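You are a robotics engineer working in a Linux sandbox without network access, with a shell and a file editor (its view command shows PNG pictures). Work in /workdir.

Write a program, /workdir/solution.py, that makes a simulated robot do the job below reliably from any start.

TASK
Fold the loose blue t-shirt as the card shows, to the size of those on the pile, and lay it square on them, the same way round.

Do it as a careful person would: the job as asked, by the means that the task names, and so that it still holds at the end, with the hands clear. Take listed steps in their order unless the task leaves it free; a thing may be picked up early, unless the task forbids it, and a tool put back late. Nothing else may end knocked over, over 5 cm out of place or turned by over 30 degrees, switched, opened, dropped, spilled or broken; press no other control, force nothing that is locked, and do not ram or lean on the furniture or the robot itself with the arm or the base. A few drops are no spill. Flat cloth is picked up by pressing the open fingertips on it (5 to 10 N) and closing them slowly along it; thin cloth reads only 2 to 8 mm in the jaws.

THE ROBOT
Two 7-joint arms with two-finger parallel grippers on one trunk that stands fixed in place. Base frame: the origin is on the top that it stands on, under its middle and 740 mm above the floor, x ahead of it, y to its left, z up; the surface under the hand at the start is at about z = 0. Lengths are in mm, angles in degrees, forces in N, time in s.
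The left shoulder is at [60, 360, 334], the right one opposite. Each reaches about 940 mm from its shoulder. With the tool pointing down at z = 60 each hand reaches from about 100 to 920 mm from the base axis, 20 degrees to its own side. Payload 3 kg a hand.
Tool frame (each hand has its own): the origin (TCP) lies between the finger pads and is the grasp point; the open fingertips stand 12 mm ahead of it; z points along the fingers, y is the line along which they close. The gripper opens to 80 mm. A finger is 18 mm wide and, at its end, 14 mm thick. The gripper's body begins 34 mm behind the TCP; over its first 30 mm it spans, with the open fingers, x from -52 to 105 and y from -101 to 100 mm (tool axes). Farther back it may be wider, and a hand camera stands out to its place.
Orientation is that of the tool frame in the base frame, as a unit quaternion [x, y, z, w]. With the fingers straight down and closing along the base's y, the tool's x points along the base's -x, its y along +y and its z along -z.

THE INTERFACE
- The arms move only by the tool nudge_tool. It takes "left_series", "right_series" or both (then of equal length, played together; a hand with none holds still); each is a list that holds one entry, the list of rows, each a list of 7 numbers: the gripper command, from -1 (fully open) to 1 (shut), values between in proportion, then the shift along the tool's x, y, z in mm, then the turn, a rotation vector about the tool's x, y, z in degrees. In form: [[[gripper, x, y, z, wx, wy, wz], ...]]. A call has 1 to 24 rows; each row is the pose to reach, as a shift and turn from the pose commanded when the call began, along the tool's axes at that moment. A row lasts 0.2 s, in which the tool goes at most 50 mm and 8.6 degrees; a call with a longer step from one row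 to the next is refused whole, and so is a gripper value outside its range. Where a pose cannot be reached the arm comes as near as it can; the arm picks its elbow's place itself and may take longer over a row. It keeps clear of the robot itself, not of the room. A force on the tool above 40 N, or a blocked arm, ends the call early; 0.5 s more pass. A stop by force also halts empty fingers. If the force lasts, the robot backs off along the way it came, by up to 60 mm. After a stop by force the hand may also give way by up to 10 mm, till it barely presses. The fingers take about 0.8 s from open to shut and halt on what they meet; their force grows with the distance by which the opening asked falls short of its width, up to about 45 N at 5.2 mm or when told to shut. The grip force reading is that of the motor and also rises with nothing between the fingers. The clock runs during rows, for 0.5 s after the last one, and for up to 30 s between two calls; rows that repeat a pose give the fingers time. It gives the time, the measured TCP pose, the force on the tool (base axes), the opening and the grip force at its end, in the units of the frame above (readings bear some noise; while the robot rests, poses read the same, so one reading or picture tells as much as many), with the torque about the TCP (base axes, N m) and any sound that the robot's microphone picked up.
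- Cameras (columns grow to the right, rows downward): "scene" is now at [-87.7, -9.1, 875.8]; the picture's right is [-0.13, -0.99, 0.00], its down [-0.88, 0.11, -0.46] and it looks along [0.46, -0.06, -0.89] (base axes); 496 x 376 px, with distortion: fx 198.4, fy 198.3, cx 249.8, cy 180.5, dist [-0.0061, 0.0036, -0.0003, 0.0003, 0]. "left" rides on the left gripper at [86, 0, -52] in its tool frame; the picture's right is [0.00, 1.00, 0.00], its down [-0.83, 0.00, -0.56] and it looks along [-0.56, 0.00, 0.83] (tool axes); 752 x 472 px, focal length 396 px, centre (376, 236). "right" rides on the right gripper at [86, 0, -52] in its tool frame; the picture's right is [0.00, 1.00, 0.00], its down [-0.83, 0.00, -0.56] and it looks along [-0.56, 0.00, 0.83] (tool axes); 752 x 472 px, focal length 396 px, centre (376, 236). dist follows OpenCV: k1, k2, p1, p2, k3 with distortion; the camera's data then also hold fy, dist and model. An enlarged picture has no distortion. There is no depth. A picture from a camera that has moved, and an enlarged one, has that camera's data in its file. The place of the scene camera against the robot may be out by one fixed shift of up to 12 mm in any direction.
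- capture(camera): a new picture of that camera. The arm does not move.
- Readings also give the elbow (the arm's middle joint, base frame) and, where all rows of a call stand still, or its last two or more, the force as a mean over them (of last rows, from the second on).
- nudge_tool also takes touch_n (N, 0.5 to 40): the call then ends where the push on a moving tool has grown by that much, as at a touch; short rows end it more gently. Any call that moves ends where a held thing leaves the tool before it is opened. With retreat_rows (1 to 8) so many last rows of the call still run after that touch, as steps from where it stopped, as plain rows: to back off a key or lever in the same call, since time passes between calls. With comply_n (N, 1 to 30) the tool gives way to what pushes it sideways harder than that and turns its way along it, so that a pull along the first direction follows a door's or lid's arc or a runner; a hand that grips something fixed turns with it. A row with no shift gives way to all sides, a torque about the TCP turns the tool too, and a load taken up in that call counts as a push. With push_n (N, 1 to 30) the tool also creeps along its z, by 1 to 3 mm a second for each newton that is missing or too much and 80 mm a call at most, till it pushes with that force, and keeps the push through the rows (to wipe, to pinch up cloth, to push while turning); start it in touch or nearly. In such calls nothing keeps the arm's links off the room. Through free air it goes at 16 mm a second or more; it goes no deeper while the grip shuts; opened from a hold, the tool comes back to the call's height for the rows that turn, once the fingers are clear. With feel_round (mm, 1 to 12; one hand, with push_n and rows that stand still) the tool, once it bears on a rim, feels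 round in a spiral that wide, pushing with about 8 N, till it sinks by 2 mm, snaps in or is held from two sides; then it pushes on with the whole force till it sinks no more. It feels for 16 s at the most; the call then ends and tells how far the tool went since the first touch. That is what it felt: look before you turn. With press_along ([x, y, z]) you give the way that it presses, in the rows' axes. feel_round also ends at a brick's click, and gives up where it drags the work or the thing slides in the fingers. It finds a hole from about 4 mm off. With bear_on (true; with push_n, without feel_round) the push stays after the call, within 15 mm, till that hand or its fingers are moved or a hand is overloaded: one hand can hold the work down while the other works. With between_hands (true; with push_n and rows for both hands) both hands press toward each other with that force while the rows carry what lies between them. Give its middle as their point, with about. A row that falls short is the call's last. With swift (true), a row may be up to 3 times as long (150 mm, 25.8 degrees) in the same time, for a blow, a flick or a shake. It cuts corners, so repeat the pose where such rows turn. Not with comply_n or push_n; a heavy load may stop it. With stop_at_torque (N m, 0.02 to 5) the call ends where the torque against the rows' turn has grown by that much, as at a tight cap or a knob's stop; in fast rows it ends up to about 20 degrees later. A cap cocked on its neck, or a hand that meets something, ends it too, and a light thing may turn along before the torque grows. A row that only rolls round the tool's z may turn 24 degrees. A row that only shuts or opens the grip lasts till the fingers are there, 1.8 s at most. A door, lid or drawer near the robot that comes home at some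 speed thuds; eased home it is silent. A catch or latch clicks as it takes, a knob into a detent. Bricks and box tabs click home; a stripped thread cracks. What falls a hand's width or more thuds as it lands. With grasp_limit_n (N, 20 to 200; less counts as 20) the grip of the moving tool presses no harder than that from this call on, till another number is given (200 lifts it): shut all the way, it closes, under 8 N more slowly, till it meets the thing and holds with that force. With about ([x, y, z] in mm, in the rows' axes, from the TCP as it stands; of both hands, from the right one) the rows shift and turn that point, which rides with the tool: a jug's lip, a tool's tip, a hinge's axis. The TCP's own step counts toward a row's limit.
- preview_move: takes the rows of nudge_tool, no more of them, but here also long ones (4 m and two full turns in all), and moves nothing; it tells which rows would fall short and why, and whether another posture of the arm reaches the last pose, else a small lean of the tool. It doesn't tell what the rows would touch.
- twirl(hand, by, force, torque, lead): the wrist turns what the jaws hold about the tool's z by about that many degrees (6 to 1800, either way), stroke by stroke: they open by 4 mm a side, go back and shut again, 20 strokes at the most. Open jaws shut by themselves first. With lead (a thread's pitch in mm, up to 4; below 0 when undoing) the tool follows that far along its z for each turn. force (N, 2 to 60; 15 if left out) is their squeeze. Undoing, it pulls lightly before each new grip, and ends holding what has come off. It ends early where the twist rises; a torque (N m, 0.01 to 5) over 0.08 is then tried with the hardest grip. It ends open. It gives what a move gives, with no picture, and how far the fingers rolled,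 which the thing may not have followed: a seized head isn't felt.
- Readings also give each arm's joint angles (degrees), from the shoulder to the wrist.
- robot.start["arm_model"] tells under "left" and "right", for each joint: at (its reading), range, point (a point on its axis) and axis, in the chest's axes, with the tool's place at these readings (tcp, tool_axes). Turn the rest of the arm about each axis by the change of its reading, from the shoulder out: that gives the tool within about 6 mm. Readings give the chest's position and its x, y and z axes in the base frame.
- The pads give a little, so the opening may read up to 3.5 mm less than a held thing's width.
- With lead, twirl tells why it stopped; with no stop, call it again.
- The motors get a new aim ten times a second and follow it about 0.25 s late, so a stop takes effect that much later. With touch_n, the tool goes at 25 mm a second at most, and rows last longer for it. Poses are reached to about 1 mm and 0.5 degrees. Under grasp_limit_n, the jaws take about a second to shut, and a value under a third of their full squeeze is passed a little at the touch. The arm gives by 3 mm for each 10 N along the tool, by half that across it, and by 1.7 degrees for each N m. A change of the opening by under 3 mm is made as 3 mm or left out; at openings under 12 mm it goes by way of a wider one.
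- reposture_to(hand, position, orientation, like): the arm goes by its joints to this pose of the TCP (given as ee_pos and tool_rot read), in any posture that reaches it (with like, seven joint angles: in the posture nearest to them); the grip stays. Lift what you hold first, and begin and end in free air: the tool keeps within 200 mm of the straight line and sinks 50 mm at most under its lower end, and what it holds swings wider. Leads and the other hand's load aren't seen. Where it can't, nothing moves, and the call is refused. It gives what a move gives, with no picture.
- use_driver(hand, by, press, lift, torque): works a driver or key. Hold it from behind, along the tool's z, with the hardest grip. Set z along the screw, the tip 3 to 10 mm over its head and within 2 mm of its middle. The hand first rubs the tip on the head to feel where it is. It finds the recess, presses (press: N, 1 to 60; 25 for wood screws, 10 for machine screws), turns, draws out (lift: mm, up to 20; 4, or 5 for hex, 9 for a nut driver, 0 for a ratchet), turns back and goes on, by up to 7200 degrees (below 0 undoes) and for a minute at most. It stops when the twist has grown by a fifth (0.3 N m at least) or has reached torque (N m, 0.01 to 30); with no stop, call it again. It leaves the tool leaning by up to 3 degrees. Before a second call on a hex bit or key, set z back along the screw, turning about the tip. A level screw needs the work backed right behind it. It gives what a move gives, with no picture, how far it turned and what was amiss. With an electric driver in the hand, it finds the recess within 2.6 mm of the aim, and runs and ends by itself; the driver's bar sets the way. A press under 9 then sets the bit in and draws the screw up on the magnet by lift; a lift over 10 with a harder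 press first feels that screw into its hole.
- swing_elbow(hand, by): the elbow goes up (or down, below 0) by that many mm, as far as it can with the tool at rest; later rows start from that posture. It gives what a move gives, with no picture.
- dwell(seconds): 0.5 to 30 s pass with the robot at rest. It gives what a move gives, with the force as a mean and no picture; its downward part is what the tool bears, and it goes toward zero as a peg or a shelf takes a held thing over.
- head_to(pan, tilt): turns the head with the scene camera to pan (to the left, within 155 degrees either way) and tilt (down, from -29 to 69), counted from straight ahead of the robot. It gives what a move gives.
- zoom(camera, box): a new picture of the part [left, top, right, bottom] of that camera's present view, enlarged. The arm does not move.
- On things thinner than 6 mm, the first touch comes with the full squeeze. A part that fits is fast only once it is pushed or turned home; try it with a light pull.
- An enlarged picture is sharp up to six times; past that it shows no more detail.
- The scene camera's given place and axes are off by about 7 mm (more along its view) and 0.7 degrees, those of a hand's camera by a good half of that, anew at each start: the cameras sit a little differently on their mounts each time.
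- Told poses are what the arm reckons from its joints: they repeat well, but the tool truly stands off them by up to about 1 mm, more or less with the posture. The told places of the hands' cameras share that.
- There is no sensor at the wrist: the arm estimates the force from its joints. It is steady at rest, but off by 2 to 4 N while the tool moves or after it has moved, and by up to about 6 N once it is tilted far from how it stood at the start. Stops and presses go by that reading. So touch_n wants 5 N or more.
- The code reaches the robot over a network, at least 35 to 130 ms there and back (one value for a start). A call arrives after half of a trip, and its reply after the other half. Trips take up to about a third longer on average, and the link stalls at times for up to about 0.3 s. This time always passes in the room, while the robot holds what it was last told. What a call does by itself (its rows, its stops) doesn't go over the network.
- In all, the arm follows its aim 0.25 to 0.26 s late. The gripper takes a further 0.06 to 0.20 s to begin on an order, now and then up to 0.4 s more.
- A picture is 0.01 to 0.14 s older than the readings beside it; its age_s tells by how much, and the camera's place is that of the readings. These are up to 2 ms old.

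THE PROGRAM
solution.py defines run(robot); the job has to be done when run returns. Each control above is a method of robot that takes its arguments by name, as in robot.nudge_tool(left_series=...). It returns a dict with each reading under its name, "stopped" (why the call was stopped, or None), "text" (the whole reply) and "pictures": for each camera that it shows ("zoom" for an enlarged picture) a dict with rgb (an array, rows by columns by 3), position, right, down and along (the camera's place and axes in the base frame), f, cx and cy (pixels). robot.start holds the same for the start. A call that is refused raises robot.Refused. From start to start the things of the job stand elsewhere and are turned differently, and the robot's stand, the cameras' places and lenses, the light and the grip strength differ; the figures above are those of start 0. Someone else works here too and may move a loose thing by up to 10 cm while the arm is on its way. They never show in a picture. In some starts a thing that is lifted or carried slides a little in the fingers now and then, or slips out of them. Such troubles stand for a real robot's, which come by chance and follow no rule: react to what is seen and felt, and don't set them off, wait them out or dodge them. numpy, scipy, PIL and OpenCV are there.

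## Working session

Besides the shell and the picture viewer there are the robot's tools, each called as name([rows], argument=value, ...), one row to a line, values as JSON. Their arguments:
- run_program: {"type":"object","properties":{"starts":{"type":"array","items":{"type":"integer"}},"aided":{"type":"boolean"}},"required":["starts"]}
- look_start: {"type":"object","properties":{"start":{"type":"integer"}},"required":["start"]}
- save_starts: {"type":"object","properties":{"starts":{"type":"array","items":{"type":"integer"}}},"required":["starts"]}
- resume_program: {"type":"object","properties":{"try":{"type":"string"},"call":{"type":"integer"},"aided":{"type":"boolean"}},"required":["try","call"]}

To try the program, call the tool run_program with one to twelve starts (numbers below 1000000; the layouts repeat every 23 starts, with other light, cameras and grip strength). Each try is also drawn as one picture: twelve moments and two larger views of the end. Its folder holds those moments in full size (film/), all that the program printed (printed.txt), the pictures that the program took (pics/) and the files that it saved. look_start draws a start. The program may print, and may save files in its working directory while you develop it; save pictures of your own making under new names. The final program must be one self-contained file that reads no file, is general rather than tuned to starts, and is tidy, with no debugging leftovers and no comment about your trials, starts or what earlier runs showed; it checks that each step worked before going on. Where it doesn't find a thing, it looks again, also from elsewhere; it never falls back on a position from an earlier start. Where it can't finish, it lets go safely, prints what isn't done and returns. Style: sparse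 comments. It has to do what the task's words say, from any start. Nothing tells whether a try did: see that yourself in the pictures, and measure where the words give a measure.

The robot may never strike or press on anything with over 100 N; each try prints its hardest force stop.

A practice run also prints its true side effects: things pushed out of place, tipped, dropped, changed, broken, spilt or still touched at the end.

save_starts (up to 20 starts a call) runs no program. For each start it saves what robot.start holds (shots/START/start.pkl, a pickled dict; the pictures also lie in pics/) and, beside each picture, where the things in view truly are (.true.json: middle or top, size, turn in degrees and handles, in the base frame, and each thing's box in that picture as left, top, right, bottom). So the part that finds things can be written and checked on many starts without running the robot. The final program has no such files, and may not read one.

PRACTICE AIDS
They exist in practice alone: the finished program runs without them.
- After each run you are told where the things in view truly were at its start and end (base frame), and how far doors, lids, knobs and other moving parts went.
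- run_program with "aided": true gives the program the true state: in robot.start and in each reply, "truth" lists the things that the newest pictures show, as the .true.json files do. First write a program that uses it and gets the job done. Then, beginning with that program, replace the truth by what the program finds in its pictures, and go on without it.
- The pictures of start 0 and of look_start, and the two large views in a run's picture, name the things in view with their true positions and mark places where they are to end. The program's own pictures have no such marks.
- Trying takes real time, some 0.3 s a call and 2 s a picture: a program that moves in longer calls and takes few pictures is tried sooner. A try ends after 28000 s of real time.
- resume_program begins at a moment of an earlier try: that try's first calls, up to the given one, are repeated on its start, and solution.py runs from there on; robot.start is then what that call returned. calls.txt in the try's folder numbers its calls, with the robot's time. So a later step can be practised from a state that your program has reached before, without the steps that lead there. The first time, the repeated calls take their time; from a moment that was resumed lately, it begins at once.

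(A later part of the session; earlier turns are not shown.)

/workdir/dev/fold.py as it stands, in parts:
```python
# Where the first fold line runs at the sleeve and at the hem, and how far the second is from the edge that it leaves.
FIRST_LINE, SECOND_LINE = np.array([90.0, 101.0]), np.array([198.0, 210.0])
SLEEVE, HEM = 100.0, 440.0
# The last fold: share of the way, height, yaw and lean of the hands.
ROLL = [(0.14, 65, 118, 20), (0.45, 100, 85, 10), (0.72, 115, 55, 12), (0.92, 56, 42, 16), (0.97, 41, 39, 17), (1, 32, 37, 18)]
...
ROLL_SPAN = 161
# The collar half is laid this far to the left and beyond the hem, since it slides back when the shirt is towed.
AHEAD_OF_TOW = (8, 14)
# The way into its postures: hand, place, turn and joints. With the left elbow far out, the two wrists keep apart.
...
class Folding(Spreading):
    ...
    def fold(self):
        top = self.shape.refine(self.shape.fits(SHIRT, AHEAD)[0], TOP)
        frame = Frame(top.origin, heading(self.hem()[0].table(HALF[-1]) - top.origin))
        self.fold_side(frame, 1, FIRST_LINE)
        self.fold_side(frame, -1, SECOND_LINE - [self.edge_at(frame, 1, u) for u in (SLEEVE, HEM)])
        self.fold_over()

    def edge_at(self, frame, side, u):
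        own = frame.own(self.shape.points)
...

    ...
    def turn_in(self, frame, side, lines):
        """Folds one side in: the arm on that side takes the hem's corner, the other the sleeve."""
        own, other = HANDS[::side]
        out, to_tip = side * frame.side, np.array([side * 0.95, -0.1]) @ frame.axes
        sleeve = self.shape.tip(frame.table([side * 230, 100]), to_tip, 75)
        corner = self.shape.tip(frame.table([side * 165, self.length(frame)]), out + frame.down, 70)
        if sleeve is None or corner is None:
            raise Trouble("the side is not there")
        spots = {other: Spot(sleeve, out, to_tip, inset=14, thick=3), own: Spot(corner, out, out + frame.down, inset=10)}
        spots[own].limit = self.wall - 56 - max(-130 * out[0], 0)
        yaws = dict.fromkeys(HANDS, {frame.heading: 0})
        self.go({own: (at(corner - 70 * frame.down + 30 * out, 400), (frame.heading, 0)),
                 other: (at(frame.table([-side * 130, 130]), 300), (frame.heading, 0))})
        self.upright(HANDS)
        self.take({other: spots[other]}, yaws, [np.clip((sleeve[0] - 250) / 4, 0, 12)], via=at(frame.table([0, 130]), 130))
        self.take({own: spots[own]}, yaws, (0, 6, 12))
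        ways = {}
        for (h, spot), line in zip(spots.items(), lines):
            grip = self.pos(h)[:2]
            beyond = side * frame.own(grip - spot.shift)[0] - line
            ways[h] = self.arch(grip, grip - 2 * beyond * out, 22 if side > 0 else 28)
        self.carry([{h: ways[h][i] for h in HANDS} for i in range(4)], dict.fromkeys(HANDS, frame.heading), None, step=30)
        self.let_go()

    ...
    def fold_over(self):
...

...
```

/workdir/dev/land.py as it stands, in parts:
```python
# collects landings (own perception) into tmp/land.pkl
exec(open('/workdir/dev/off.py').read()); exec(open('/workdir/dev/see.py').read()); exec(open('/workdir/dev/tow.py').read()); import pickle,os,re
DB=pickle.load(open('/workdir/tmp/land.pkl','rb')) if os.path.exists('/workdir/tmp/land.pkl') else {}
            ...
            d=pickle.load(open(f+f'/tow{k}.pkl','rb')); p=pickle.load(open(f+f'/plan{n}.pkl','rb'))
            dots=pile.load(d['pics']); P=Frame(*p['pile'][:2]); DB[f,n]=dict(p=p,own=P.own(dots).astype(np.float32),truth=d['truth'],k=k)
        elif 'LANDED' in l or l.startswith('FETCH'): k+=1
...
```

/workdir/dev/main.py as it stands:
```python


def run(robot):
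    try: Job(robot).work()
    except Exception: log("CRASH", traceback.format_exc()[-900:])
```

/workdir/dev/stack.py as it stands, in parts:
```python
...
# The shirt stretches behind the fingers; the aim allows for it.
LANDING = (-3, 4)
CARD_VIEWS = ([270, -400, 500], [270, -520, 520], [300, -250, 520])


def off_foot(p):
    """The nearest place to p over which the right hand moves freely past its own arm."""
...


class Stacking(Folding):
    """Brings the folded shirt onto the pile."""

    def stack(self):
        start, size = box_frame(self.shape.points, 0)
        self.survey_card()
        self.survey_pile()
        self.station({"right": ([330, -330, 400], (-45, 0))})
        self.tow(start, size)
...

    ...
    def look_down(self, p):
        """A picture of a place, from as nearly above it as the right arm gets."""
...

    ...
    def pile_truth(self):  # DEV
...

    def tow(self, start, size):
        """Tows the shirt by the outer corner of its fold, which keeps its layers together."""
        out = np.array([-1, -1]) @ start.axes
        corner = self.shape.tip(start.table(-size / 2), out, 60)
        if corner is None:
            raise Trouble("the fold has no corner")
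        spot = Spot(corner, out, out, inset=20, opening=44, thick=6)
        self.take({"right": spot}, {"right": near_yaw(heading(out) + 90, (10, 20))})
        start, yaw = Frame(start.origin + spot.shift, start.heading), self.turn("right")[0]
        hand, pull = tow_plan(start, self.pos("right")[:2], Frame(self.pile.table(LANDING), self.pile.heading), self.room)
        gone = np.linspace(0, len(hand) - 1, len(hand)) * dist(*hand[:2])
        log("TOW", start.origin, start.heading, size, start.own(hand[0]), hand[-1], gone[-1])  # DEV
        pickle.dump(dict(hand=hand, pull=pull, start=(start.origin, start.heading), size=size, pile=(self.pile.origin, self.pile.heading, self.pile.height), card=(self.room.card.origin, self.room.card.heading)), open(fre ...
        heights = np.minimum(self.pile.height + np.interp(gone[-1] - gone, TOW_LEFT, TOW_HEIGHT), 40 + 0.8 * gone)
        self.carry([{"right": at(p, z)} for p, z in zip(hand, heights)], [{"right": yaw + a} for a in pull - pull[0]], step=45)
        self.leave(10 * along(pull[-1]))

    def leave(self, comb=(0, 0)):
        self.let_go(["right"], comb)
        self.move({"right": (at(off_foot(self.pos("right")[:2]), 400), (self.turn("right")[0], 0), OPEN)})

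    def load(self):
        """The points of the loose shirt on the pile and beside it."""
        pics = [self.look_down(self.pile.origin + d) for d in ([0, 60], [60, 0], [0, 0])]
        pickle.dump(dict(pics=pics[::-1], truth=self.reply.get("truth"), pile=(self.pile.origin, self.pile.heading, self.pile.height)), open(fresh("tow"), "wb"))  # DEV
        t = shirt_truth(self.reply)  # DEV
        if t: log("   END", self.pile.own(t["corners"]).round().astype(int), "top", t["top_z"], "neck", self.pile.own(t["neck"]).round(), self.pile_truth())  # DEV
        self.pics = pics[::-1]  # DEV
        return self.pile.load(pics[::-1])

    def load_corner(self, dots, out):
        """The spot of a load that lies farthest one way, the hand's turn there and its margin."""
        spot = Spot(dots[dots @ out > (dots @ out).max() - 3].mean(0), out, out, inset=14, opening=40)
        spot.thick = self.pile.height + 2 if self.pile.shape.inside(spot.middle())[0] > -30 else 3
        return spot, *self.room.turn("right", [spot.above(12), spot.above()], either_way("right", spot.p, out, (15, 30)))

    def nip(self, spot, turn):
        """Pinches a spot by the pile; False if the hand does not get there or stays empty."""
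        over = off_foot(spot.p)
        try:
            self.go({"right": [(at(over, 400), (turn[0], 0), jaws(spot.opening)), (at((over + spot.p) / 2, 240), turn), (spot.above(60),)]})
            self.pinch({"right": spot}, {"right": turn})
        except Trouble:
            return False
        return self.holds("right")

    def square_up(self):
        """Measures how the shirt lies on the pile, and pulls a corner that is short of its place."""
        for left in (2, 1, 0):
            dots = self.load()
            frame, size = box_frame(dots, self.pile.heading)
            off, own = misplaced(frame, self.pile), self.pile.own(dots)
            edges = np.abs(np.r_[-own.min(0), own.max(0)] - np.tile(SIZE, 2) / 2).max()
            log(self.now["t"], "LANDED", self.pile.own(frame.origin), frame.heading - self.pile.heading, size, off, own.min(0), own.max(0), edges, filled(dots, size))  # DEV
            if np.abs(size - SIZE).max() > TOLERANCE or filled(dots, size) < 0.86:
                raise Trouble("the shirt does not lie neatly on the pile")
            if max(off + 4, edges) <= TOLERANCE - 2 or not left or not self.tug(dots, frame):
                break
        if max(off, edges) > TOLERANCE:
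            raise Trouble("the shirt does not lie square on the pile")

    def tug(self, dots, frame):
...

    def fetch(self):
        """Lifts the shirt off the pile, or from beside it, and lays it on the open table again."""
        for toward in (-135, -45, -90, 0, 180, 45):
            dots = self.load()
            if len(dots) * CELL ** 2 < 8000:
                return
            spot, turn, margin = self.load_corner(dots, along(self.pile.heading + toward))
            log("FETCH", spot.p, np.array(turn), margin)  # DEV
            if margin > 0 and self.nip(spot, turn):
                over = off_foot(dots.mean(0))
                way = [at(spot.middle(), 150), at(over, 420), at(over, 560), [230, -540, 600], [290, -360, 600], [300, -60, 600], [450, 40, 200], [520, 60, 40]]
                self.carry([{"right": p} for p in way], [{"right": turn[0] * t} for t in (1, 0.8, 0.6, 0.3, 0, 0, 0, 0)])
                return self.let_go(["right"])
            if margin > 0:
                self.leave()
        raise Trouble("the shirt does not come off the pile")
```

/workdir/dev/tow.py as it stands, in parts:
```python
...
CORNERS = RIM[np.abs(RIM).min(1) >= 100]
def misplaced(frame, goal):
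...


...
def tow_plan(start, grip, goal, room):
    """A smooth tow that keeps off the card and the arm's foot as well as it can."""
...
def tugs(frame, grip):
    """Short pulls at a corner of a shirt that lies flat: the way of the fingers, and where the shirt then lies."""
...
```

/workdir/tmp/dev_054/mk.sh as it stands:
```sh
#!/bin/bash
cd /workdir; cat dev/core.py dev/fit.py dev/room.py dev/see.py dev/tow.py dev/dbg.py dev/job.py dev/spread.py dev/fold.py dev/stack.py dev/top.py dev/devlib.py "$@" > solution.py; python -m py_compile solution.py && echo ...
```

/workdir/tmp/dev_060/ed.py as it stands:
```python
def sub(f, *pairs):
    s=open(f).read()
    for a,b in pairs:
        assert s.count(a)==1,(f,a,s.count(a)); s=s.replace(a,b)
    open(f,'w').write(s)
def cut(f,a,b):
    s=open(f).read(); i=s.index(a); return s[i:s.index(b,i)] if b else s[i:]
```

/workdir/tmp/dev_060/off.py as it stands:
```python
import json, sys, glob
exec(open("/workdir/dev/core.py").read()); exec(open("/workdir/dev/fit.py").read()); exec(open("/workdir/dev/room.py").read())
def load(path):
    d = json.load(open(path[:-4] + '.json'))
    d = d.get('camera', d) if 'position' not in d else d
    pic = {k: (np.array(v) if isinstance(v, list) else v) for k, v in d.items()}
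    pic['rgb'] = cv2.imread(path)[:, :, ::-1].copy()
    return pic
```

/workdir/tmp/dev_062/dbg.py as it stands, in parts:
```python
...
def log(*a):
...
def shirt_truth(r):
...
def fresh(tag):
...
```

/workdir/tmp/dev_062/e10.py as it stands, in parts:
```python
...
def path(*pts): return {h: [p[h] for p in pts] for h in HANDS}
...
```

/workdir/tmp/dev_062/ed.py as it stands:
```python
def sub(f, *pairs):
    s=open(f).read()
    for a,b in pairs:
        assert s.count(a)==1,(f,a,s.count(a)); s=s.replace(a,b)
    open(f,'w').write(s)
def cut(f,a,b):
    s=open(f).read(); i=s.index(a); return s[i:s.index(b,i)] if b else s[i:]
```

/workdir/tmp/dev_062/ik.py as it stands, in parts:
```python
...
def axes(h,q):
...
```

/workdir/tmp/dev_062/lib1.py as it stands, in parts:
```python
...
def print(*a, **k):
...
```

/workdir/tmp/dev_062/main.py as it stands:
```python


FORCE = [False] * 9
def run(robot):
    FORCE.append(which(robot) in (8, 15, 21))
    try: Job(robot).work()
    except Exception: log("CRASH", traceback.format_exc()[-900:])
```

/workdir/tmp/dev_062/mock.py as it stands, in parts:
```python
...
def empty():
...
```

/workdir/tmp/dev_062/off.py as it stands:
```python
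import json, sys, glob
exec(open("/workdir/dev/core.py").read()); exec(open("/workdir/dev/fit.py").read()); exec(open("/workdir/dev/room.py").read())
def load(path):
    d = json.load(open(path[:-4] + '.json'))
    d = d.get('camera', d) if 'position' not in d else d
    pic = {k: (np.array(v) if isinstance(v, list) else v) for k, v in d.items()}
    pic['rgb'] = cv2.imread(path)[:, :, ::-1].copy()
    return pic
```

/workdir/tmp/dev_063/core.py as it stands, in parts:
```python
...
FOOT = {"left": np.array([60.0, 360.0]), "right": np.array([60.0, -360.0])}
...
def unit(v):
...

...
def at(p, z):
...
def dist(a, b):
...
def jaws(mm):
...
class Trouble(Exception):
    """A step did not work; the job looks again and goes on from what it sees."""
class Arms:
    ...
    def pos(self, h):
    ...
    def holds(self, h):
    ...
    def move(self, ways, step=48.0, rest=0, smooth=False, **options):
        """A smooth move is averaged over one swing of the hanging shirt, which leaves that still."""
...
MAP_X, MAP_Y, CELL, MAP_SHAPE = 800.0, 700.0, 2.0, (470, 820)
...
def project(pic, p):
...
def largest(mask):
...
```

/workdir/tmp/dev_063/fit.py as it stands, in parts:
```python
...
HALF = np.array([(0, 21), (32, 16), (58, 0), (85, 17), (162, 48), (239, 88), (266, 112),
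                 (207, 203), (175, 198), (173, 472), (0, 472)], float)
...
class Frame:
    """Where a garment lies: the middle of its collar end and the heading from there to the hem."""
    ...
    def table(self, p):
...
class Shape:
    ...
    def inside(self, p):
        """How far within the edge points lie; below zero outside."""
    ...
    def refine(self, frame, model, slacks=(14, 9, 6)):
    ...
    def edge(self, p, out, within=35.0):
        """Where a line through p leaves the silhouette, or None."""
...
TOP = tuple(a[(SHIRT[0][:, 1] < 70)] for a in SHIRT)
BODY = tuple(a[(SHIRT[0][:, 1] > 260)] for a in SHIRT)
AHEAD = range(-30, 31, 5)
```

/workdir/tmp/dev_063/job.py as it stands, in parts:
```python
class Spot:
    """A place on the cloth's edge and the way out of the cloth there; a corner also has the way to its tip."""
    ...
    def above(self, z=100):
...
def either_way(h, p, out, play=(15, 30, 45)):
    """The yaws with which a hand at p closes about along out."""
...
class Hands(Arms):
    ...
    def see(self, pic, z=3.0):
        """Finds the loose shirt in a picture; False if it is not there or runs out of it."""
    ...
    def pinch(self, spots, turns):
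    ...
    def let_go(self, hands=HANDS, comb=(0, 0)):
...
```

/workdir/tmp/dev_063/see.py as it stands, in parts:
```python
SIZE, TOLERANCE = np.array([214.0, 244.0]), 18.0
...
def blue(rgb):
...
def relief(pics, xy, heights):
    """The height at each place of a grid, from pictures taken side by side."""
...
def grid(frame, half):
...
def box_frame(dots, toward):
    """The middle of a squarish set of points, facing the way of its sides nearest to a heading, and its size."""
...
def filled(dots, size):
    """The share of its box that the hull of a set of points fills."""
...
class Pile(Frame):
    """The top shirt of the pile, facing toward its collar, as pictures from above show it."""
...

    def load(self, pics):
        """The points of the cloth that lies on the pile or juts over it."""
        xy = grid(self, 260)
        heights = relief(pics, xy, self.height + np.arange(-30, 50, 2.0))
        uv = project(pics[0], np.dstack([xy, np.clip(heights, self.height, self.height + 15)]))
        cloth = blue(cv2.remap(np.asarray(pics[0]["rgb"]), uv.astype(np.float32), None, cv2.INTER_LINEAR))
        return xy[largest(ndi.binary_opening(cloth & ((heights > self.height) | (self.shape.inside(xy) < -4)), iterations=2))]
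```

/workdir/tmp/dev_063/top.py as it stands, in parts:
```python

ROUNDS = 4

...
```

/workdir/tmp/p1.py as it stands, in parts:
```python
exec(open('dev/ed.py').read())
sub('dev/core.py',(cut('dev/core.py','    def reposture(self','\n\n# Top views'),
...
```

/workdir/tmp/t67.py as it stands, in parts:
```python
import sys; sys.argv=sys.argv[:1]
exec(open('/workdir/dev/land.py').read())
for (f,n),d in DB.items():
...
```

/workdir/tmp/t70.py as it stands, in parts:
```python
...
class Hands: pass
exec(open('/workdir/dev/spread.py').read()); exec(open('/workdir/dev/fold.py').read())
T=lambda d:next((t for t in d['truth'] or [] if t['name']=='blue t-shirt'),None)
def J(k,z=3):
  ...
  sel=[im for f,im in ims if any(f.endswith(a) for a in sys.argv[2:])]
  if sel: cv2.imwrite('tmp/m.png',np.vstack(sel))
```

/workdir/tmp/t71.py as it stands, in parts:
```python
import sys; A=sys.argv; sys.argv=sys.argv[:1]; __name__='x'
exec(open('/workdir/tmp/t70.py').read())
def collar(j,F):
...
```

```bash
cd /workdir && mkdir -p tmp/dev_067 && cp dev/*.py tmp/dev_067/
python - <<'E'
exec(open('dev/ed.py').read())
sub('dev/fit.py',("BODY = tuple","NECK = tuple(a[np.abs(TOP[0][:, 0]) < 72] for a in TOP)\nBODY = tuple"))
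sub('dev/fold.py',
("np.array([90.0, 101.0]), np.array([198.0, 210.0])\nSLEEVE, HEM = 100.0, 440.0\n",
 "np.array([92.0, 101.0]), np.array([193.0, 210.0])\nSLEEVE, HEM = 100.0, 440.0\n# The lower down a sleeve is held, the more slack its shoulder keeps.\nSLEEVE_MIDDLE, SLACK = 130.0, 0.16\n"),
("# The collar half is laid this far to the left and beyond the hem, since it slides back when the shirt is towed.\nAHEAD_OF_TOW = (8, 14)",
 "# The collar half slides back when the shirt is towed, so it is laid to the left and beyond the hem, and the collar left in it.\nAHEAD_OF_TOW, COLLAR_LEFT = (8, 14), 5.5"),
("        self.fold_over()\n","""        if abs(self.collar(frame) - COLLAR_LEFT) > 10:
            raise Trouble("the collar is not in the middle")
        self.fold_over()

    def collar(self, frame):
        \"\"\"How far the neck lies to the left of the middle between the side folds.\"\"\"
        neck = frame.own(self.shape.refine(frame, NECK, (20, 14, 9, 6, 4)).table(HALF[0]))[0]
        middle = np.mean([side * self.edge_at(frame, side, u) for side in (1, -1) for u in (40, 70, 100)])
        log("COLLAR", neck - middle, np.mean([self.edge_at(frame, 1, u) + self.edge_at(frame, -1, u) for u in (40, 70, 100)]))  # DEV
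        return neck - middle
"""),
("            beyond = side * frame.own(grip - spot.shift)[0] - line\n",
 "            v, u = frame.own(grip - spot.shift)\n            beyond = side * v - line + SLACK * (u - SLEEVE_MIDDLE) * (h == other)\n"))
s=open('dev/stack.py').read()
a=s.index("    def load(self):"); b=s.index("    def fetch(self):")
s=s[:a]+'''    def load(self):
        pics = [self.look_down(self.pile.origin + d) for d in ([0, 60], [60, 0], [0, 0])]
        pickle.dump(dict(pics=pics[::-1], truth=self.reply.get("truth"), pile=(self.pile.origin, self.pile.heading, self.pile.height)), open(fresh("tow"), "wb"))  # DEV
        t = shirt_truth(self.reply)  # DEV
        if t: log("   END", self.pile.own(t["corners"]).round().astype(int), "top", t["top_z"], "neck", self.pile.own(t["neck"]).round(), self.pile_truth())  # DEV
        return Load(self.pile, pics[::-1])

    def load_corner(self, dots, out):
        """The spot of a load that lies farthest one way, the hand's turn there and its margin."""
        spot = Spot(dots[dots @ out > (dots @ out).max() - 3].mean(0), out, out, inset=14, opening=40)
        spot.thick = self.pile.height + 2 if self.pile.shape.inside(spot.middle())[0] > -30 else 3
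        return spot, *self.room.turn("right", [spot.above(12), spot.above()], either_way("right", spot.p, out, (15, 30)))

    def hover(self, p, turn, opening):
        """Brings the right hand to a place over the pile, round its own foot; True if it got there."""
        over = off_foot(p[:2])
        way = [(at(over, 400), (turn[0], 0), jaws(opening)), (at((over + p[:2]) / 2, 240), turn), (p, turn)]
        return self.move({"right": way if self.pos("right")[2] > 300 else way[-1]})

    def nip(self, spot, turn):
        """Pinches a spot by the pile; False if the hand does not get there or stays empty."""
        try:
            if self.hover(spot.above(60), turn, spot.opening):
                self.pinch({"right": spot}, {"right": turn})
        except Trouble:
            return False
        return self.holds("right")

    def square_up(self):
        """Measures how the shirt lies on the pile, pulls a corner that is short of its place and pats down lumps."""
        pulls = pats = 2
        while True:
            load = self.load()
            frame, size = box_frame(load.dots, self.pile.heading)
            off, (xy, up) = self.fault(load.dots, frame, frame), load.lumps(frame, size)
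            own = self.pile.own(load.dots)
            edges = np.abs(np.r_[-own.min(0), own.max(0)] - np.tile(SIZE, 2) / 2).max()
            log(self.now["t"], "LANDED", self.pile.own(frame.origin), frame.heading - self.pile.heading, size, off, own.min(0), own.max(0), edges, filled(load.dots, size), "foot", foot_gap(load.dots), "up", up.max(), self.pile.own(xy[up.argmax()]))  # DEV
            if np.abs(size - SIZE).max() > TOLERANCE or filled(load.dots, size) < 0.86:
                raise Trouble("the shirt does not lie neatly on the pile")
            if max(off + 4, edges) > TOLERANCE - 2 and pulls and self.tug(load.dots, frame):
                pulls -= 1
            elif max(off, edges) > TOLERANCE:
                raise Trouble("the shirt does not lie square on the pile")
            elif up.max() > LUMP - 6 and pats and self.pat(xy, up):
                pats -= 1
            elif up.max() > LUMP:
                raise Trouble("the shirt does not lie smooth")
            else:
                return

    def fault(self, dots, frame, end):
        """How far a load is from its place once its frame lies at end; nearness to the arm's foot counts as well."""
        return max(misplaced(end, self.pile), TOLERANCE - 2 * foot_gap(end.table(frame.own(dots))))

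    def tug(self, dots, frame):
        """Pulls at the corner that helps most; False if none does."""
        rim = cv2.convexHull(dots.astype(np.float32))[:, 0]
        found = [(self.fault(rim, frame, frame) - 3, None, None, None)]
        for corner in CORNERS:
            spot, turn, margin = self.load_corner(dots, unit(np.sign(corner) @ frame.axes))
            if margin > 0:
                found += [(self.fault(rim, frame, end) + 0.05 * dist(way, 0), spot, turn, way) for way, end in tugs(frame, spot.middle())]
        _, spot, turn, way = min(found, key=lambda f: f[0])
        if spot is None:
            return False
        log("TUG", self.pile.own(spot.p), way @ self.pile.axes.T, _)  # DEV
        if self.nip(spot, turn):
            self.move({"right": [(self.pos("right") + at((way - 6 * spot.out) * t, z),) for t, z in ((0.2, 8), (0.8, 12), (1, 6))]}, step=10)
        self.leave(4 * spot.out)
        return True

    def pat(self, xy, up):
        """Presses the highest places down with the fingertips; False if the hand reaches none."""
        top, count = self.pile.height, 0
        while count < 3 and up.max() > 6:
            p = xy[up.argmax()]
            turn, margin = self.room.turn("right", [at(p, top + 14), at(p, top + 75)], dict.fromkeys(range(-90, 61, 30), 0), range(-42, 43, 6))
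            if margin > 0: log("PAT", self.pile.own(p), up.max(), np.array(turn), margin)  # DEV
            up = np.where(np.linalg.norm(xy - p, axis=1) < (40 if margin > 0 else 10), 0, up)
            if margin > 0:
                count += 1
                if self.hover(at(p, top + 75), turn, 14) and self.move({"right": (at(p, top + 45),)}):
                    self.move({"right": [(at(p, top + z),) for z in (35, 28, 22, 18, 14)]}, touch_n=14)
                    self.move({"right": (at(p, top + 80),)})
        if count:
            self.rise()
        return count > 0

'''+s[b:]
open('dev/stack.py','w').write(s)
sub('dev/stack.py',
("""        self.let_go(["right"], comb)
        self.move(""","""        self.let_go(["right"], comb)
        self.rise()

    def rise(self):
        self.move("""),
("            dots = self.load()\n            if len(dots)","            dots = self.load().dots\n            if len(dots)"),
("LANDING = (-3, 4)\n","LANDING = (-3, 4)\n# How far the cloth may stick up, and how near it may come to the middle of the arm's foot.\nLUMP, FOOT_CLEAR = 16.0, 92.0\n"),
("class Stacking(Folding):",'''def foot_gap(dots):
    return float(np.linalg.norm(dots - FOOT["right"], axis=1).min()) - FOOT_CLEAR


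class Stacking(Folding):'''),
("""        hand, pull = tow_plan(start, self.pos("right")[:2], Frame(self.pile.table(LANDING), self.pile.heading), self.room)
""","""        aside = unit(self.pile.origin - FOOT["right"]) * np.clip(18 - foot_gap(self.pile.shape.points), 0, 7)
        hand, pull = tow_plan(start, self.pos("right")[:2], Frame(self.pile.table(LANDING) + aside, self.pile.heading), self.room)
"""))
s=open('dev/see.py').read(); a=s.index("    def load(self, pics):")
s=s[:a].rstrip()+'''


class Load:
    """The cloth that lies on the pile or juts over it, as pictures taken side by side show it."""

    def __init__(self, pile, pics):
        self.pile, self.pics = pile, pics
        xy = grid(pile, 260)
        heights = relief(pics, xy, pile.height + np.arange(-30, 50, 2.0))
        uv = project(pics[0], np.dstack([xy, np.clip(heights, pile.height, pile.height + 15)]))
        cloth = blue(cv2.remap(np.asarray(pics[0]["rgb"]), uv.astype(np.float32), None, cv2.INTER_LINEAR))
        self.dots = xy[largest(ndi.binary_opening(cloth & ((heights > pile.height) | (pile.shape.inside(xy) < -4)), iterations=2))]

    def lumps(self, frame, size):
        """The places within a box, and how far each sticks up over the rest."""
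        xy = grid(frame, 130)
        inner = (np.abs(frame.own(xy)) < size / 2 - 12).all(-1)
        z = ndi.gaussian_filter(relief(self.pics, xy, self.pile.height + np.arange(-10, 70, 1.0)), 3)[inner]
        return xy[inner], z - np.median(z)
'''
open('dev/see.py','w').write(s)
sub('dev/top.py',("ROUNDS = 4","ROUNDS = 6"))
sub('dev/land.py',("pile.load(d['pics'])","Load(pile,d['pics']).dots"))
E
grep -n "\.load(" dev/*.py | grep -v "pickle.load\|json.load" | grep -v "^dev/e[0-9]"; tail -c 200 dev/see.py; head -c 200 dev/tow.py; cat dev/mock.py | head -70
```

```text
dev/stack.py:119:            load = self.load()
dev/stack.py:179:            dots = self.load().dots
(np.abs(frame.own(xy)) < size / 2 - 12).all(-1)
        z = ndi.gaussian_filter(relief(self.pics, xy, self.pile.height + np.arange(-10, 70, 1.0)), 3)[inner]
        return xy[inner], z - np.median(z)


# A shirt towed by a corner of its fold follows like a trailer, whose length goes by the way that is left.
HITCH_LEFT, HITCH, SKEW = (70, 170), (163, 64), 6.4
KNOTS, STEPS, GYRATION = 7, 28, 84.0
RI"""usage: mock.py startK world... ; world = png (crop 50:560 top view) | pkl | m:png (mirrored) | flat | strip | half | pack"""
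import sys, os, pickle, shutil, runpy, numpy as np, cv2
from scipy.spatial.transform import Rotation as Rot
os.chdir('/workdir'); G = runpy.run_path('solution.py'); MAP, top_view, map_px, Frame, HALF = (G[k] for k in ('MAP', 'top_view', 'map_px', 'Frame', 'HALF'))
K = int(sys.argv[1]); S = pickle.load(open(f'runs/041_start{K}/survey.pkl', 'rb')); START = pickle.load(open(f'shots/{K}/start.pkl', 'rb'))
wall = G['find_wall'](S['over'][0])
def poly(im, P, c=(25, 62, 120)): cv2.fillPoly(im, [np.round(map_px(np.array(P, float)) * 8).astype(np.int32)], c, cv2.LINE_AA, 3); return im
def empty():
    im = np.zeros((470, 820, 3), np.uint8); im[:] = (150, 120, 80); im[MAP[..., 0] > wall] = 150; return im
def world(n):
    f = Frame((wall - 535, 5), 1.5); full = np.vstack([HALF, HALF[::-1] * [-1, 1]])
    if n == 'flat': return poly(empty(), f.table(full))
    if n in ('half', 'halfr'): return poly(empty(), f.table(np.c_[np.clip(full[:, 0], *((-999, 104) if n == 'half' else (-104, 999))), full[:, 1]]))
    if n == 'T2': return poly(empty(), f.table(np.c_[full[:, 0], np.maximum(full[:, 1], 112)]))
    if n == 'strip': return poly(empty(), f.table(np.c_[np.clip(full[:, 0], -104, 104), full[:, 1]]))
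    if n == 'pack': return poly(poly(empty(), f.table([(104, 236), (104, 472), (-104, 472), (-104, 236)])), f.table([(40, 260), (40, 340), (-40, 340), (-40, 260)]), (150, 110, 40))
    if n.endswith('pkl'): return top_view(pickle.load(open(n, 'rb'))['pic'])
    im = empty(); a = cv2.imread(n.split(':')[-1])[:, :, ::-1]; im[:a.shape[0], 50:50 + a.shape[1]] = a
    return np.roll(im[:, ::-1], -119 - 105, 1).copy() if n.startswith('m:') else im
W = [top_view(S['over'][0])] + [world(n) for n in sys.argv[2:]]
class Robot:
    class Refused(Exception): pass
    def __init__(s):
        s.start = START; s.r = {k: v for k, v in START.items() if k != 'pictures'}; s.i = 0; s.n = 0; s.r['stopped'] = None; s.r['text'] = ''; s.g = dict(left=-1, right=-1)
    def nudge_tool(s, touch_n=None, **k):
        rel = False; s.r['stopped'] = None
        for h in s.g:
            if h + '_series' not in k: continue
            rows = np.array(k[h + '_series'][0]); assert len(rows) <= 24; d = np.diff(np.vstack([np.zeros(7), rows]), axis=0)
            assert np.linalg.norm(d[:, 1:4], axis=1).max() <= 50, 'step'
            R = Rot.from_rotvec(np.vstack([np.zeros(3), rows[:, 4:]]), degrees=True); assert np.degrees((R[:-1].inv() * R[1:]).magnitude()).max() <= 8.6, 'turn'
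            assert np.abs(rows[:, 0]).max() <= 1
            q = Rot.from_quat(s.r[h + '_tool_rot']); p = s.r[h + '_ee_pos'] + q.apply(rows[-1, 1:4])
            if touch_n and p[1] < -400 and p[2] < 74 and rows[-1, 0] > 0.5: p[2] = 74; s.r['stopped'] = 'touch: as much as was asked'
            Rr = (q * R).as_matrix(); yw = np.degrees(np.unwrap(np.r_[np.arctan2(-q.as_matrix()[1, 0], -q.as_matrix()[0, 0]), np.arctan2(-Rr[:, 1, 0], -Rr[:, 0, 0])]))
            j = list(s.r[h + '_joint angles']); j[6] += G['SIDE'][h] * (yw[-1] - yw[0]); s.r[h + '_joint angles'] = j
            s.r[h + '_ee_pos'] = p.round(1).tolist(); s.r[h + '_tool_rot'] = (q * R[-1]).as_quat().tolist()
            rel |= s.g[h] == 1 and rows[-1, 0] < 1; s.g[h] = rows[-1, 0]; s.r[h + '_grip_width'] = max(3, (1 - s.g[h]) * 40)
        s.i += rel; s.r['t'] = round(s.r['t'] + .2 * len(rows) + .6, 1); return dict(s.r)
    def reposture_to(s, hand, position, orientation, like=None):
        s.r[hand + '_joint angles'] = like; s.r[hand + '_ee_pos'] = position; s.r[hand + '_tool_rot'] = orientation; return dict(s.r)
    def swing_elbow(s, hand, by): return dict(s.r)
    def dwell(s, seconds): return dict(s.r)
    def capture(s, camera):
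        s.n += 1; q = Rot.from_quat(s.r[camera + '_tool_rot'])
        if (camera == 'right' and np.allclose(s.r['right_ee_pos'], [270, -400, 500], atol=2)): return dict(pictures={camera: S['card'][0]})
        pic = dict(position=s.r[camera + '_ee_pos'] + q.apply([86, 0, -52]), right=q.apply([0, 1, 0]), down=q.apply([-.829, 0, -.559]), along=q.apply([-.559, 0, .829]), f=396, cx=376, cy=236)
        w = W[min(s.i, len(W) - 1)]; z = 3
        if s.g['left'] == 1 and s.g['right'] < 1 and s.r['left_ee_pos'][1] > 280:
            p = np.array(s.r['left_ee_pos'][:2]); f = Frame(p, G['heading']([270, -110] - p)); w = poly(empty(), f.table([(0, 0), (90, 400), (0, 540), (-90, 400)]))
        if pic['position'][1] < -430 and s.g[camera] < 1: w = top_view(S['pile0'][0], 54); z = 54
        v, u = np.indices((472, 752)); d = pic['along'] + ((u - 375.5) / 396)[..., None] * pic['right'] + ((v - 235.5) / 396)[..., None] * pic['down']
        P = pic['position'] + d * ((z - pic['position'][2]) / np.minimum(d[..., 2], -1e-3))[..., None]
        pic['rgb'] = cv2.remap(w, map_px(P[..., :2]).astype(np.float32), None, cv2.INTER_LINEAR); return dict(pictures={camera: pic})
shutil.rmtree('tmp/mock', ignore_errors=True); os.makedirs('tmp/mock'); os.chdir('tmp/mock')
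if os.environ.get('LOAD'):
    L = [pickle.load(open('/workdir/' + os.environ['LOAD'] + f'/{n}.pkl', 'rb')) for n in ('pile', 'tow0')]; P = G['Pile'](L[0]['pics']); dots = P.own(P.load(L[1]['pics']))
    G['Pile'].load = lambda s, pics: s.table(dots)
G['Job'].work.__globals__['PATIENCE'] = float(os.environ.get('T', 300))
G['run'](Robot())
```

```bash
cd /workdir && python - <<'E'
exec(open('dev/ed.py').read())
sub('dev/mock.py',("""dots = P.own(P.load(L[1]['pics']))
    G['Pile'].load = lambda s, pics: s.table(dots)""","""L0 = G['Load'](P, L[1]['pics']); dots = P.own(L0.dots); xy, up = L0.lumps(*G['box_frame'](L0.dots, P.heading))
    def init(s, pile, pics): s.pile = pile; s.dots = pile.table(dots)
    G['Load'].__init__ = init; G['Load'].lumps = lambda s, *a: (s.pile.table(P.own(xy)), up)"""))
E
dev/mk.sh dev/main.py; for L in 067_start126 067_start123; do T=250 LOAD=runs/$L python dev/mock.py 8 runs/052_start9/k03_s1.pkl T2 flat half strip pack; grep -E "CRASH|Error|ROUND|COLLAR|LANDED|PAT|TUG|TOW" tmp/mock/log.txt | cut -c1-200 | head -24; done
```

```text
ok
Not done: the shirt does not come to lie flat.
COLLAR -0.43 223.25
172.4 ROUND FAILED the last fold did not come out neat
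288.0 ROUND FAILED the shirt does not come to lie flat
Not done: the shirt does not come to lie flat.
COLLAR -0.43 223.25
172.4 ROUND FAILED the last fold did not come out neat
288.0 ROUND FAILED the shirt does not come to lie flat
```

```bash
cd /workdir && grep -E "PACK|TROUBLE" tmp/mock/log.txt | head; for L in 067_start126 067_start123; do T=250 LOAD=runs/$L python dev/mock.py 0 runs/052_start9/k03_s1.pkl T2 flat half strip pack; grep -E "CRASH|Error|ROUND|COLLAR|LANDED|PAT|TUG|TOW" tmp/mock/log.txt | cut -c1-200 | head -24; done
```

```text
144.6 TROUBLE the cloth is not where it was
PACK [224.6, 507.5] 0.97 False
154.8 TROUBLE the cloth is not where it was
PACK [224.6, 507.5] 0.97 False
165.0 TROUBLE the cloth is not where it was
PACK [224.6, 507.5] 0.97 False
Not done: the shirt does not come to lie flat.
COLLAR -0.19 208.46
TOW [502.3, 17.5] 1.47 [215.7, 244.9] [-90.2, -104.6] [-79.0, -685.1] 838.62
192.2 LANDED [3.0, 0.3] -0.82 [224.2, 246.7] 4.65 [-110.0, -124.0] [114.0, 124.0] 7.0 0.94 foot 28.55 up 16.54 [71.7, -46.7]
PAT [71.7, -46.7] 16.54 [-90.0, -42.0] 12.79
PAT [35.9, -65.2] 13.39 [-90.0, -36.0] 19.8
PAT [70.2, -86.7] 10.49 [-90.0, -42.0] 17.76
216.0 LANDED [3.0, 0.3] -0.82 [224.2, 246.7] 4.65 [-110.0, -124.0] [114.0, 124.0] 7.0 0.94 foot 28.55 up 16.54 [71.7, -46.7]
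PAT [71.7, -46.7] 16.54 [-90.0, -42.0] 12.79
PAT [35.9, -65.2] 13.39 [-90.0, -36.0] 19.8
PAT [70.2, -86.7] 10.49 [-90.0, -42.0] 17.76
239.8 LANDED [3.0, 0.3] -0.82 [224.2, 246.7] 4.65 [-110.0, -124.0] [114.0, 124.0] 7.0 0.94 foot 28.55 up 16.54 [71.7, -46.7]
239.8 ROUND FAILED the shirt does not lie smooth
261.6 ROUND FAILED the shirt does not come to lie flat
Not done: the shirt does not come to lie flat.
COLLAR -0.19 208.46
TOW [502.3, 17.5] 1.47 [215.7, 244.9] [-90.2, -104.6] [-79.0, -685.1] 838.62
192.2 LANDED [8.2, -13.9] 5.19 [223.4, 242.1] 23.46 [-98.0, -140.0] [128.0, 112.0] 21.0 0.91 foot 17.74 up 22.8 [94.9, -120.2]
TUG [-64.4, 107.8] [-4.4, 18.1] 16.05
211.2 LANDED [8.2, -13.9] 5.19 [223.4, 242.1] 23.46 [-98.0, -140.0] [128.0, 112.0] 21.0 0.91 foot 17.74 up 22.8 [94.9, -120.2]
TUG [-64.4, 107.8] [-4.4, 18.1] 16.05
230.2 LANDED [8.2, -13.9] 5.19 [223.4, 242.1] 23.46 [-98.0, -140.0] [128.0, 112.0] 21.0 0.91 foot 17.74 up 22.8 [94.9, -120.2]
230.2 ROUND FAILED the shirt does not lie square on the pile
252.2 ROUND FAILED the shirt does not come to lie flat
```

```bash
cd /workdir && python - <<'E'
s=open('dev/see.py').read(); a=s.index("class Load:")
s=s[:a]+'''class Load:
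    """The cloth that lies on the pile or juts over it: its points, and the heights of those away from its edge."""

    def __init__(self, pile, pics):
        xy = grid(pile, 260)
        heights = relief(pics, xy, pile.height + np.arange(-30, 56, 1.5))
        uv = project(pics[0], np.dstack([xy, np.clip(heights, pile.height, pile.height + 15)]))
        cloth = blue(cv2.remap(np.asarray(pics[0]["rgb"]), uv.astype(np.float32), None, cv2.INTER_LINEAR))
        mask = largest(ndi.binary_opening(cloth & ((heights > pile.height) | (pile.shape.inside(xy) < -4)), iterations=2))
        inner = ndi.distance_transform_edt(ndi.binary_fill_holes(mask)) * CELL > 10
        self.dots, self.inner, self.heights = xy[mask], xy[inner], ndi.gaussian_filter(heights, 3)[inner]
'''
open('tmp/see_new.py','w').write(s)
E
cat > tmp/t73.py <<'E'
exec(open('/workdir/dev/off.py').read()); exec(open('/workdir/dev/see.py').read()); Old=Load; exec(open('/workdir/tmp/see_new.py').read()); import pickle,os,re,time
D=[];ims=[]
for f in sorted(glob.glob('runs/06[0237]_start*')):
    if not os.path.exists(f+'/tow0.pkl') or not os.path.exists(f+'/pile.pkl'): continue
    pile=Pile(pickle.load(open(f+'/pile.pkl','rb'))['pics']); d=pickle.load(open(f+'/tow0.pkl','rb'))
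    o=Old(pile,d['pics']); t0=time.time(); n=Load(pile,d['pics']); dt=time.time()-t0
    try: fr,size=box_frame(o.dots,pile.heading); f2,s2=box_frame(n.dots,pile.heading)
    except Trouble: continue
    xy,up=o.lumps(fr,size); u2=n.heights-np.median(n.heights); t=next((t for t in d['truth'] or [] if t['name']=='blue t-shirt'),None)
    print(f[5:],size.round(),s2.round(),'up',round(up.max()),round(u2.max()),pile.own(n.inner[u2.argmax()]).round(),'med',round(np.median(n.heights)),'true-max',t and round(t['top_z']-n.heights.max()),'true-med',t and round(t['top_z']-np.median(n.heights)),round(dt,1))
E
python tmp/t73.py
```

```text
060_start69 [222. 251.] [222. 251.] up 12 14 [-46.   6.] med 83 true-max 1 true-med 15 0.4
060_start71 [225. 243.] [225. 243.] up 16 17 [ 64. -92.] med 85 true-max 3 true-med 19 0.4
060_start72 [222. 243.] [222. 243.] up 13 12 [-28. -48.] med 87 true-max 1 true-med 13 0.4
060_start75 [222. 242.] [222. 242.] up 23 23 [ 76. -66.] med 86 true-max -3 true-med 20 0.4
060_start78 [211. 253.] [211. 253.] up 12 13 [66. 34.] med 86 true-max 0 true-med 13 0.4
060_start79 [219. 243.] [219. 243.] up 13 15 [-52. -12.] med 82 true-max 2 true-med 17 0.3
060_start80 [226. 250.] [228. 248.] up 9 10 [88. 32.] med 86 true-max 3 true-med 13 0.4
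060_start81 [221. 251.] [221. 251.] up 11 12 [ 64. -76.] med 87 true-max 1 true-med 13 0.4
060_start83 [210. 236.] [210. 236.] up 11 12 [70. 62.] med 82 true-max 8 true-med 20 0.4
060_start87 [212. 237.] [212. 237.] up 9 9 [58. 42.] med 86 true-max 3 true-med 11 0.3
060_start88 [218. 240.] [218. 240.] up 15 16 [ 60. -50.] med 87 true-max 0 true-med 16 0.3
062_start100 [214. 246.] [214. 246.] up 21 22 [ 70. -62.] med 86 true-max 0 true-med 22 0.4
062_start105 [215. 234.] [215. 234.] up 17 18 [ 58. -92.] med 88 true-max 2 true-med 21 0.3
062_start107 [221. 243.] [221. 243.] up 10 12 [ 70. -58.] med 83 true-max 4 true-med 16 0.3
062_start108 [215. 244.] [215. 244.] up 15 15 [ 68. -98.] med 82 true-max 7 true-med 22 0.4
062_start109 [140. 142.] [140. 142.] up 62 0 [250. 182.] med 30 true-max 9 true-med 9 0.4
062_start112 [228. 241.] [228. 241.] up 25 18 [ 62. -86.] med 85 true-max 2 true-med 20 0.4
062_start113 [218. 247.] [218. 247.] up 14 17 [-56. -22.] med 84 true-max 0 true-med 17 0.4
062_start114 [217. 238.] [217. 238.] up 12 13 [-48.  -8.] med 84 true-max 0 true-med 13 0.6
062_start93 [220. 242.] [220. 242.] up 18 21 [ 58. -62.] med 82 true-max 1 true-med 21 0.4
062_start96 [227. 244.] [228. 244.] up 17 19 [ 62. -68.] med 83 true-max 1 true-med 20 0.3
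062_start97 [213. 242.] [213. 242.] up 9 9 [-30. -54.] med 84 true-max 3 true-med 12 0.4
062_start99 [216. 250.] [216. 250.] up 14 18 [76. 38.] med 82 true-max 3 true-med 21 0.4
063_start1012 [216. 254.] [216. 254.] up 19 17 [ -70. -106.] med 88 true-max None true-med None 0.4
063_start1014 [228. 240.] [228. 240.] up 13 12 [ 60. -46.] med 85 true-max None true-med None 0.4
063_start1015 [216. 241.] [216. 241.] up 13 16 [ 62. -50.] med 87 true-max None true-med None 0.4
063_start1018 [224. 248.] [224. 248.] up 22 25 [ 62. -78.] med 81 true-max None true-med None 0.6
063_start1020 [230. 240.] [230. 240.] up 17 18 [ 66. -76.] med 87 true-max None true-med None 0.4
063_start1021 [212. 250.] [212. 250.] up 17 17 [-84. -24.] med 88 true-max None true-med None 0.5
063_start1023 [214. 238.] [214. 238.] up 10 10 [70.  4.] med 89 true-max None true-med None 0.4
063_start1024 [226. 244.] [227. 246.] up 23 16 [-84. -74.] med 88 true-max None true-med None 0.4
063_start1026 [214. 250.] [214. 250.] up 11 11 [60. 14.] med 84 true-max None true-med None 0.4
063_start1027 [208. 244.] [207. 246.] up 12 12 [ -8. -52.] med 83 true-max None true-med None 0.3
063_start1030 [221. 245.] [220. 245.] up 15 16 [ 72. -60.] med 84 true-max None true-med None 0.4
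063_start1033 [211. 248.] [211. 248.] up 17 19 [ 66. -58.] med 83 true-max None true-med None 0.4
067_start116 [215. 244.] [215. 244.] up 13 13 [ 74. -56.] med 83 true-max 3 true-med 16 0.7
067_start119 [221. 244.] [221. 244.] up 10 11 [ 58. -46.] med 86 true-max 1 true-med 12 0.7
067_start120 [215. 240.] [215. 240.] up 11 14 [ 74. -70.] med 82 true-max 6 true-med 19 0.6
067_start122 [219. 244.] [219. 244.] up 17 9 [-88. -36.] med 88 true-max -1 true-med 8 0.4
067_start123 [223. 242.] [223. 242.] up 23 10 [-20. -36.] med 88 true-max 1 true-med 10 0.4
067_start125 [214. 246.] [214. 246.] up 11 13 [ 42. -18.] med 85 true-max 1 true-med 13 0.5
067_start126 [224. 247.] [224. 247.] up 17 17 [ 82. -38.] med 79 true-max 4 true-med 21 0.4
067_start128 [222. 240.] [222. 240.] up 14 15 [ 76. -96.] med 82 true-max 5 true-med 20 0.4
067_start129 [215. 244.] [215. 243.] up 15 18 [66.  6.] med 84 true-max 3 true-med 21 0.4
067_start131 [210. 237.] [209. 239.] up 13 11 [-86.  46.] med 84 true-max 3 true-med 14 0.3
067_start132 [216. 239.] [216. 239.] up 8 8 [-54. -48.] med 86 true-max 2 true-med 10 0.4
067_start136 [212. 240.] [212. 240.] up 10 10 [ 70. -90.] med 88 true-max 0 true-med 9 0.4
```

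```bash
cd /workdir && cat > tmp/t74.py <<'E'
import sys; A=sys.argv[1:]; sys.argv=sys.argv[:1]; __name__='x'
exec(open('/workdir/tmp/t70.py').read()); exec(open('/workdir/tmp/see_new.py').read())
cols=[]
def view(pic,F,z,g): return cv2.remap(pic['rgb'],project(pic,np.dstack([F.table(g),np.full(g.shape[:2],z)])).astype(np.float32),None,cv2.INTER_LINEAR)[:,:,::-1].copy()
g=np.stack(np.meshgrid(np.arange(140,-140,-1.25),np.arange(150,-150,-1.25)),-1)
bright=lambda im:cv2.convertScaleAbs(im,alpha=150/np.median(im[...,0][100:140,60:160].clip(40)))
for a in A:
    f='runs/'+a.replace('_','_start'); ks=sorted(glob.glob(f+'/k*.pkl')); log_=open(f+'/log.txt').read(); P=[i for i,k in enumerate(ks) if 'pack' in k]; n=len(re.findall('PACK',log_[:log_.index('TOW')])); i=P[n-1]
    j=J(ks[i-1]); S=box_frame(j.shape.points,0)[0]; a1=view(j.pic,Frame(S.table([0,-110]),S.heading),8.,g)
    j=J(ks[i],12); B=box_frame(j.shape.points,0)[0]; a2=view(j.pic,B,22.,g)
    pile=Pile(pickle.load(open(f+'/pile.pkl','rb'))['pics']); d=pickle.load(open(f+'/tow0.pkl','rb')); L=Load(pile,d['pics']); B=box_frame(L.dots,pile.heading)[0]
    Z=ndi.gaussian_filter(relief(d['pics'],B.table(g),pile.height+np.arange(-10,56,1.)),3); a4=cv2.applyColorMap(np.clip((Z-65)*255/45,0,255).astype(np.uint8),cv2.COLORMAP_JET)
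    cv2.putText(a1,a,(5,20),0,0.6,(0,0,0),2); cols.append(np.vstack([bright(a1),bright(a2),bright(view(d['pics'][0],B,85.,g)),a4]))
cv2.imwrite('tmp/m.png',np.hstack(cols))
E
python tmp/t74.py 060_75 062_100 063_1018 062_93 067_132 067_136 067_122 060_87
```

```text
(no output)
```

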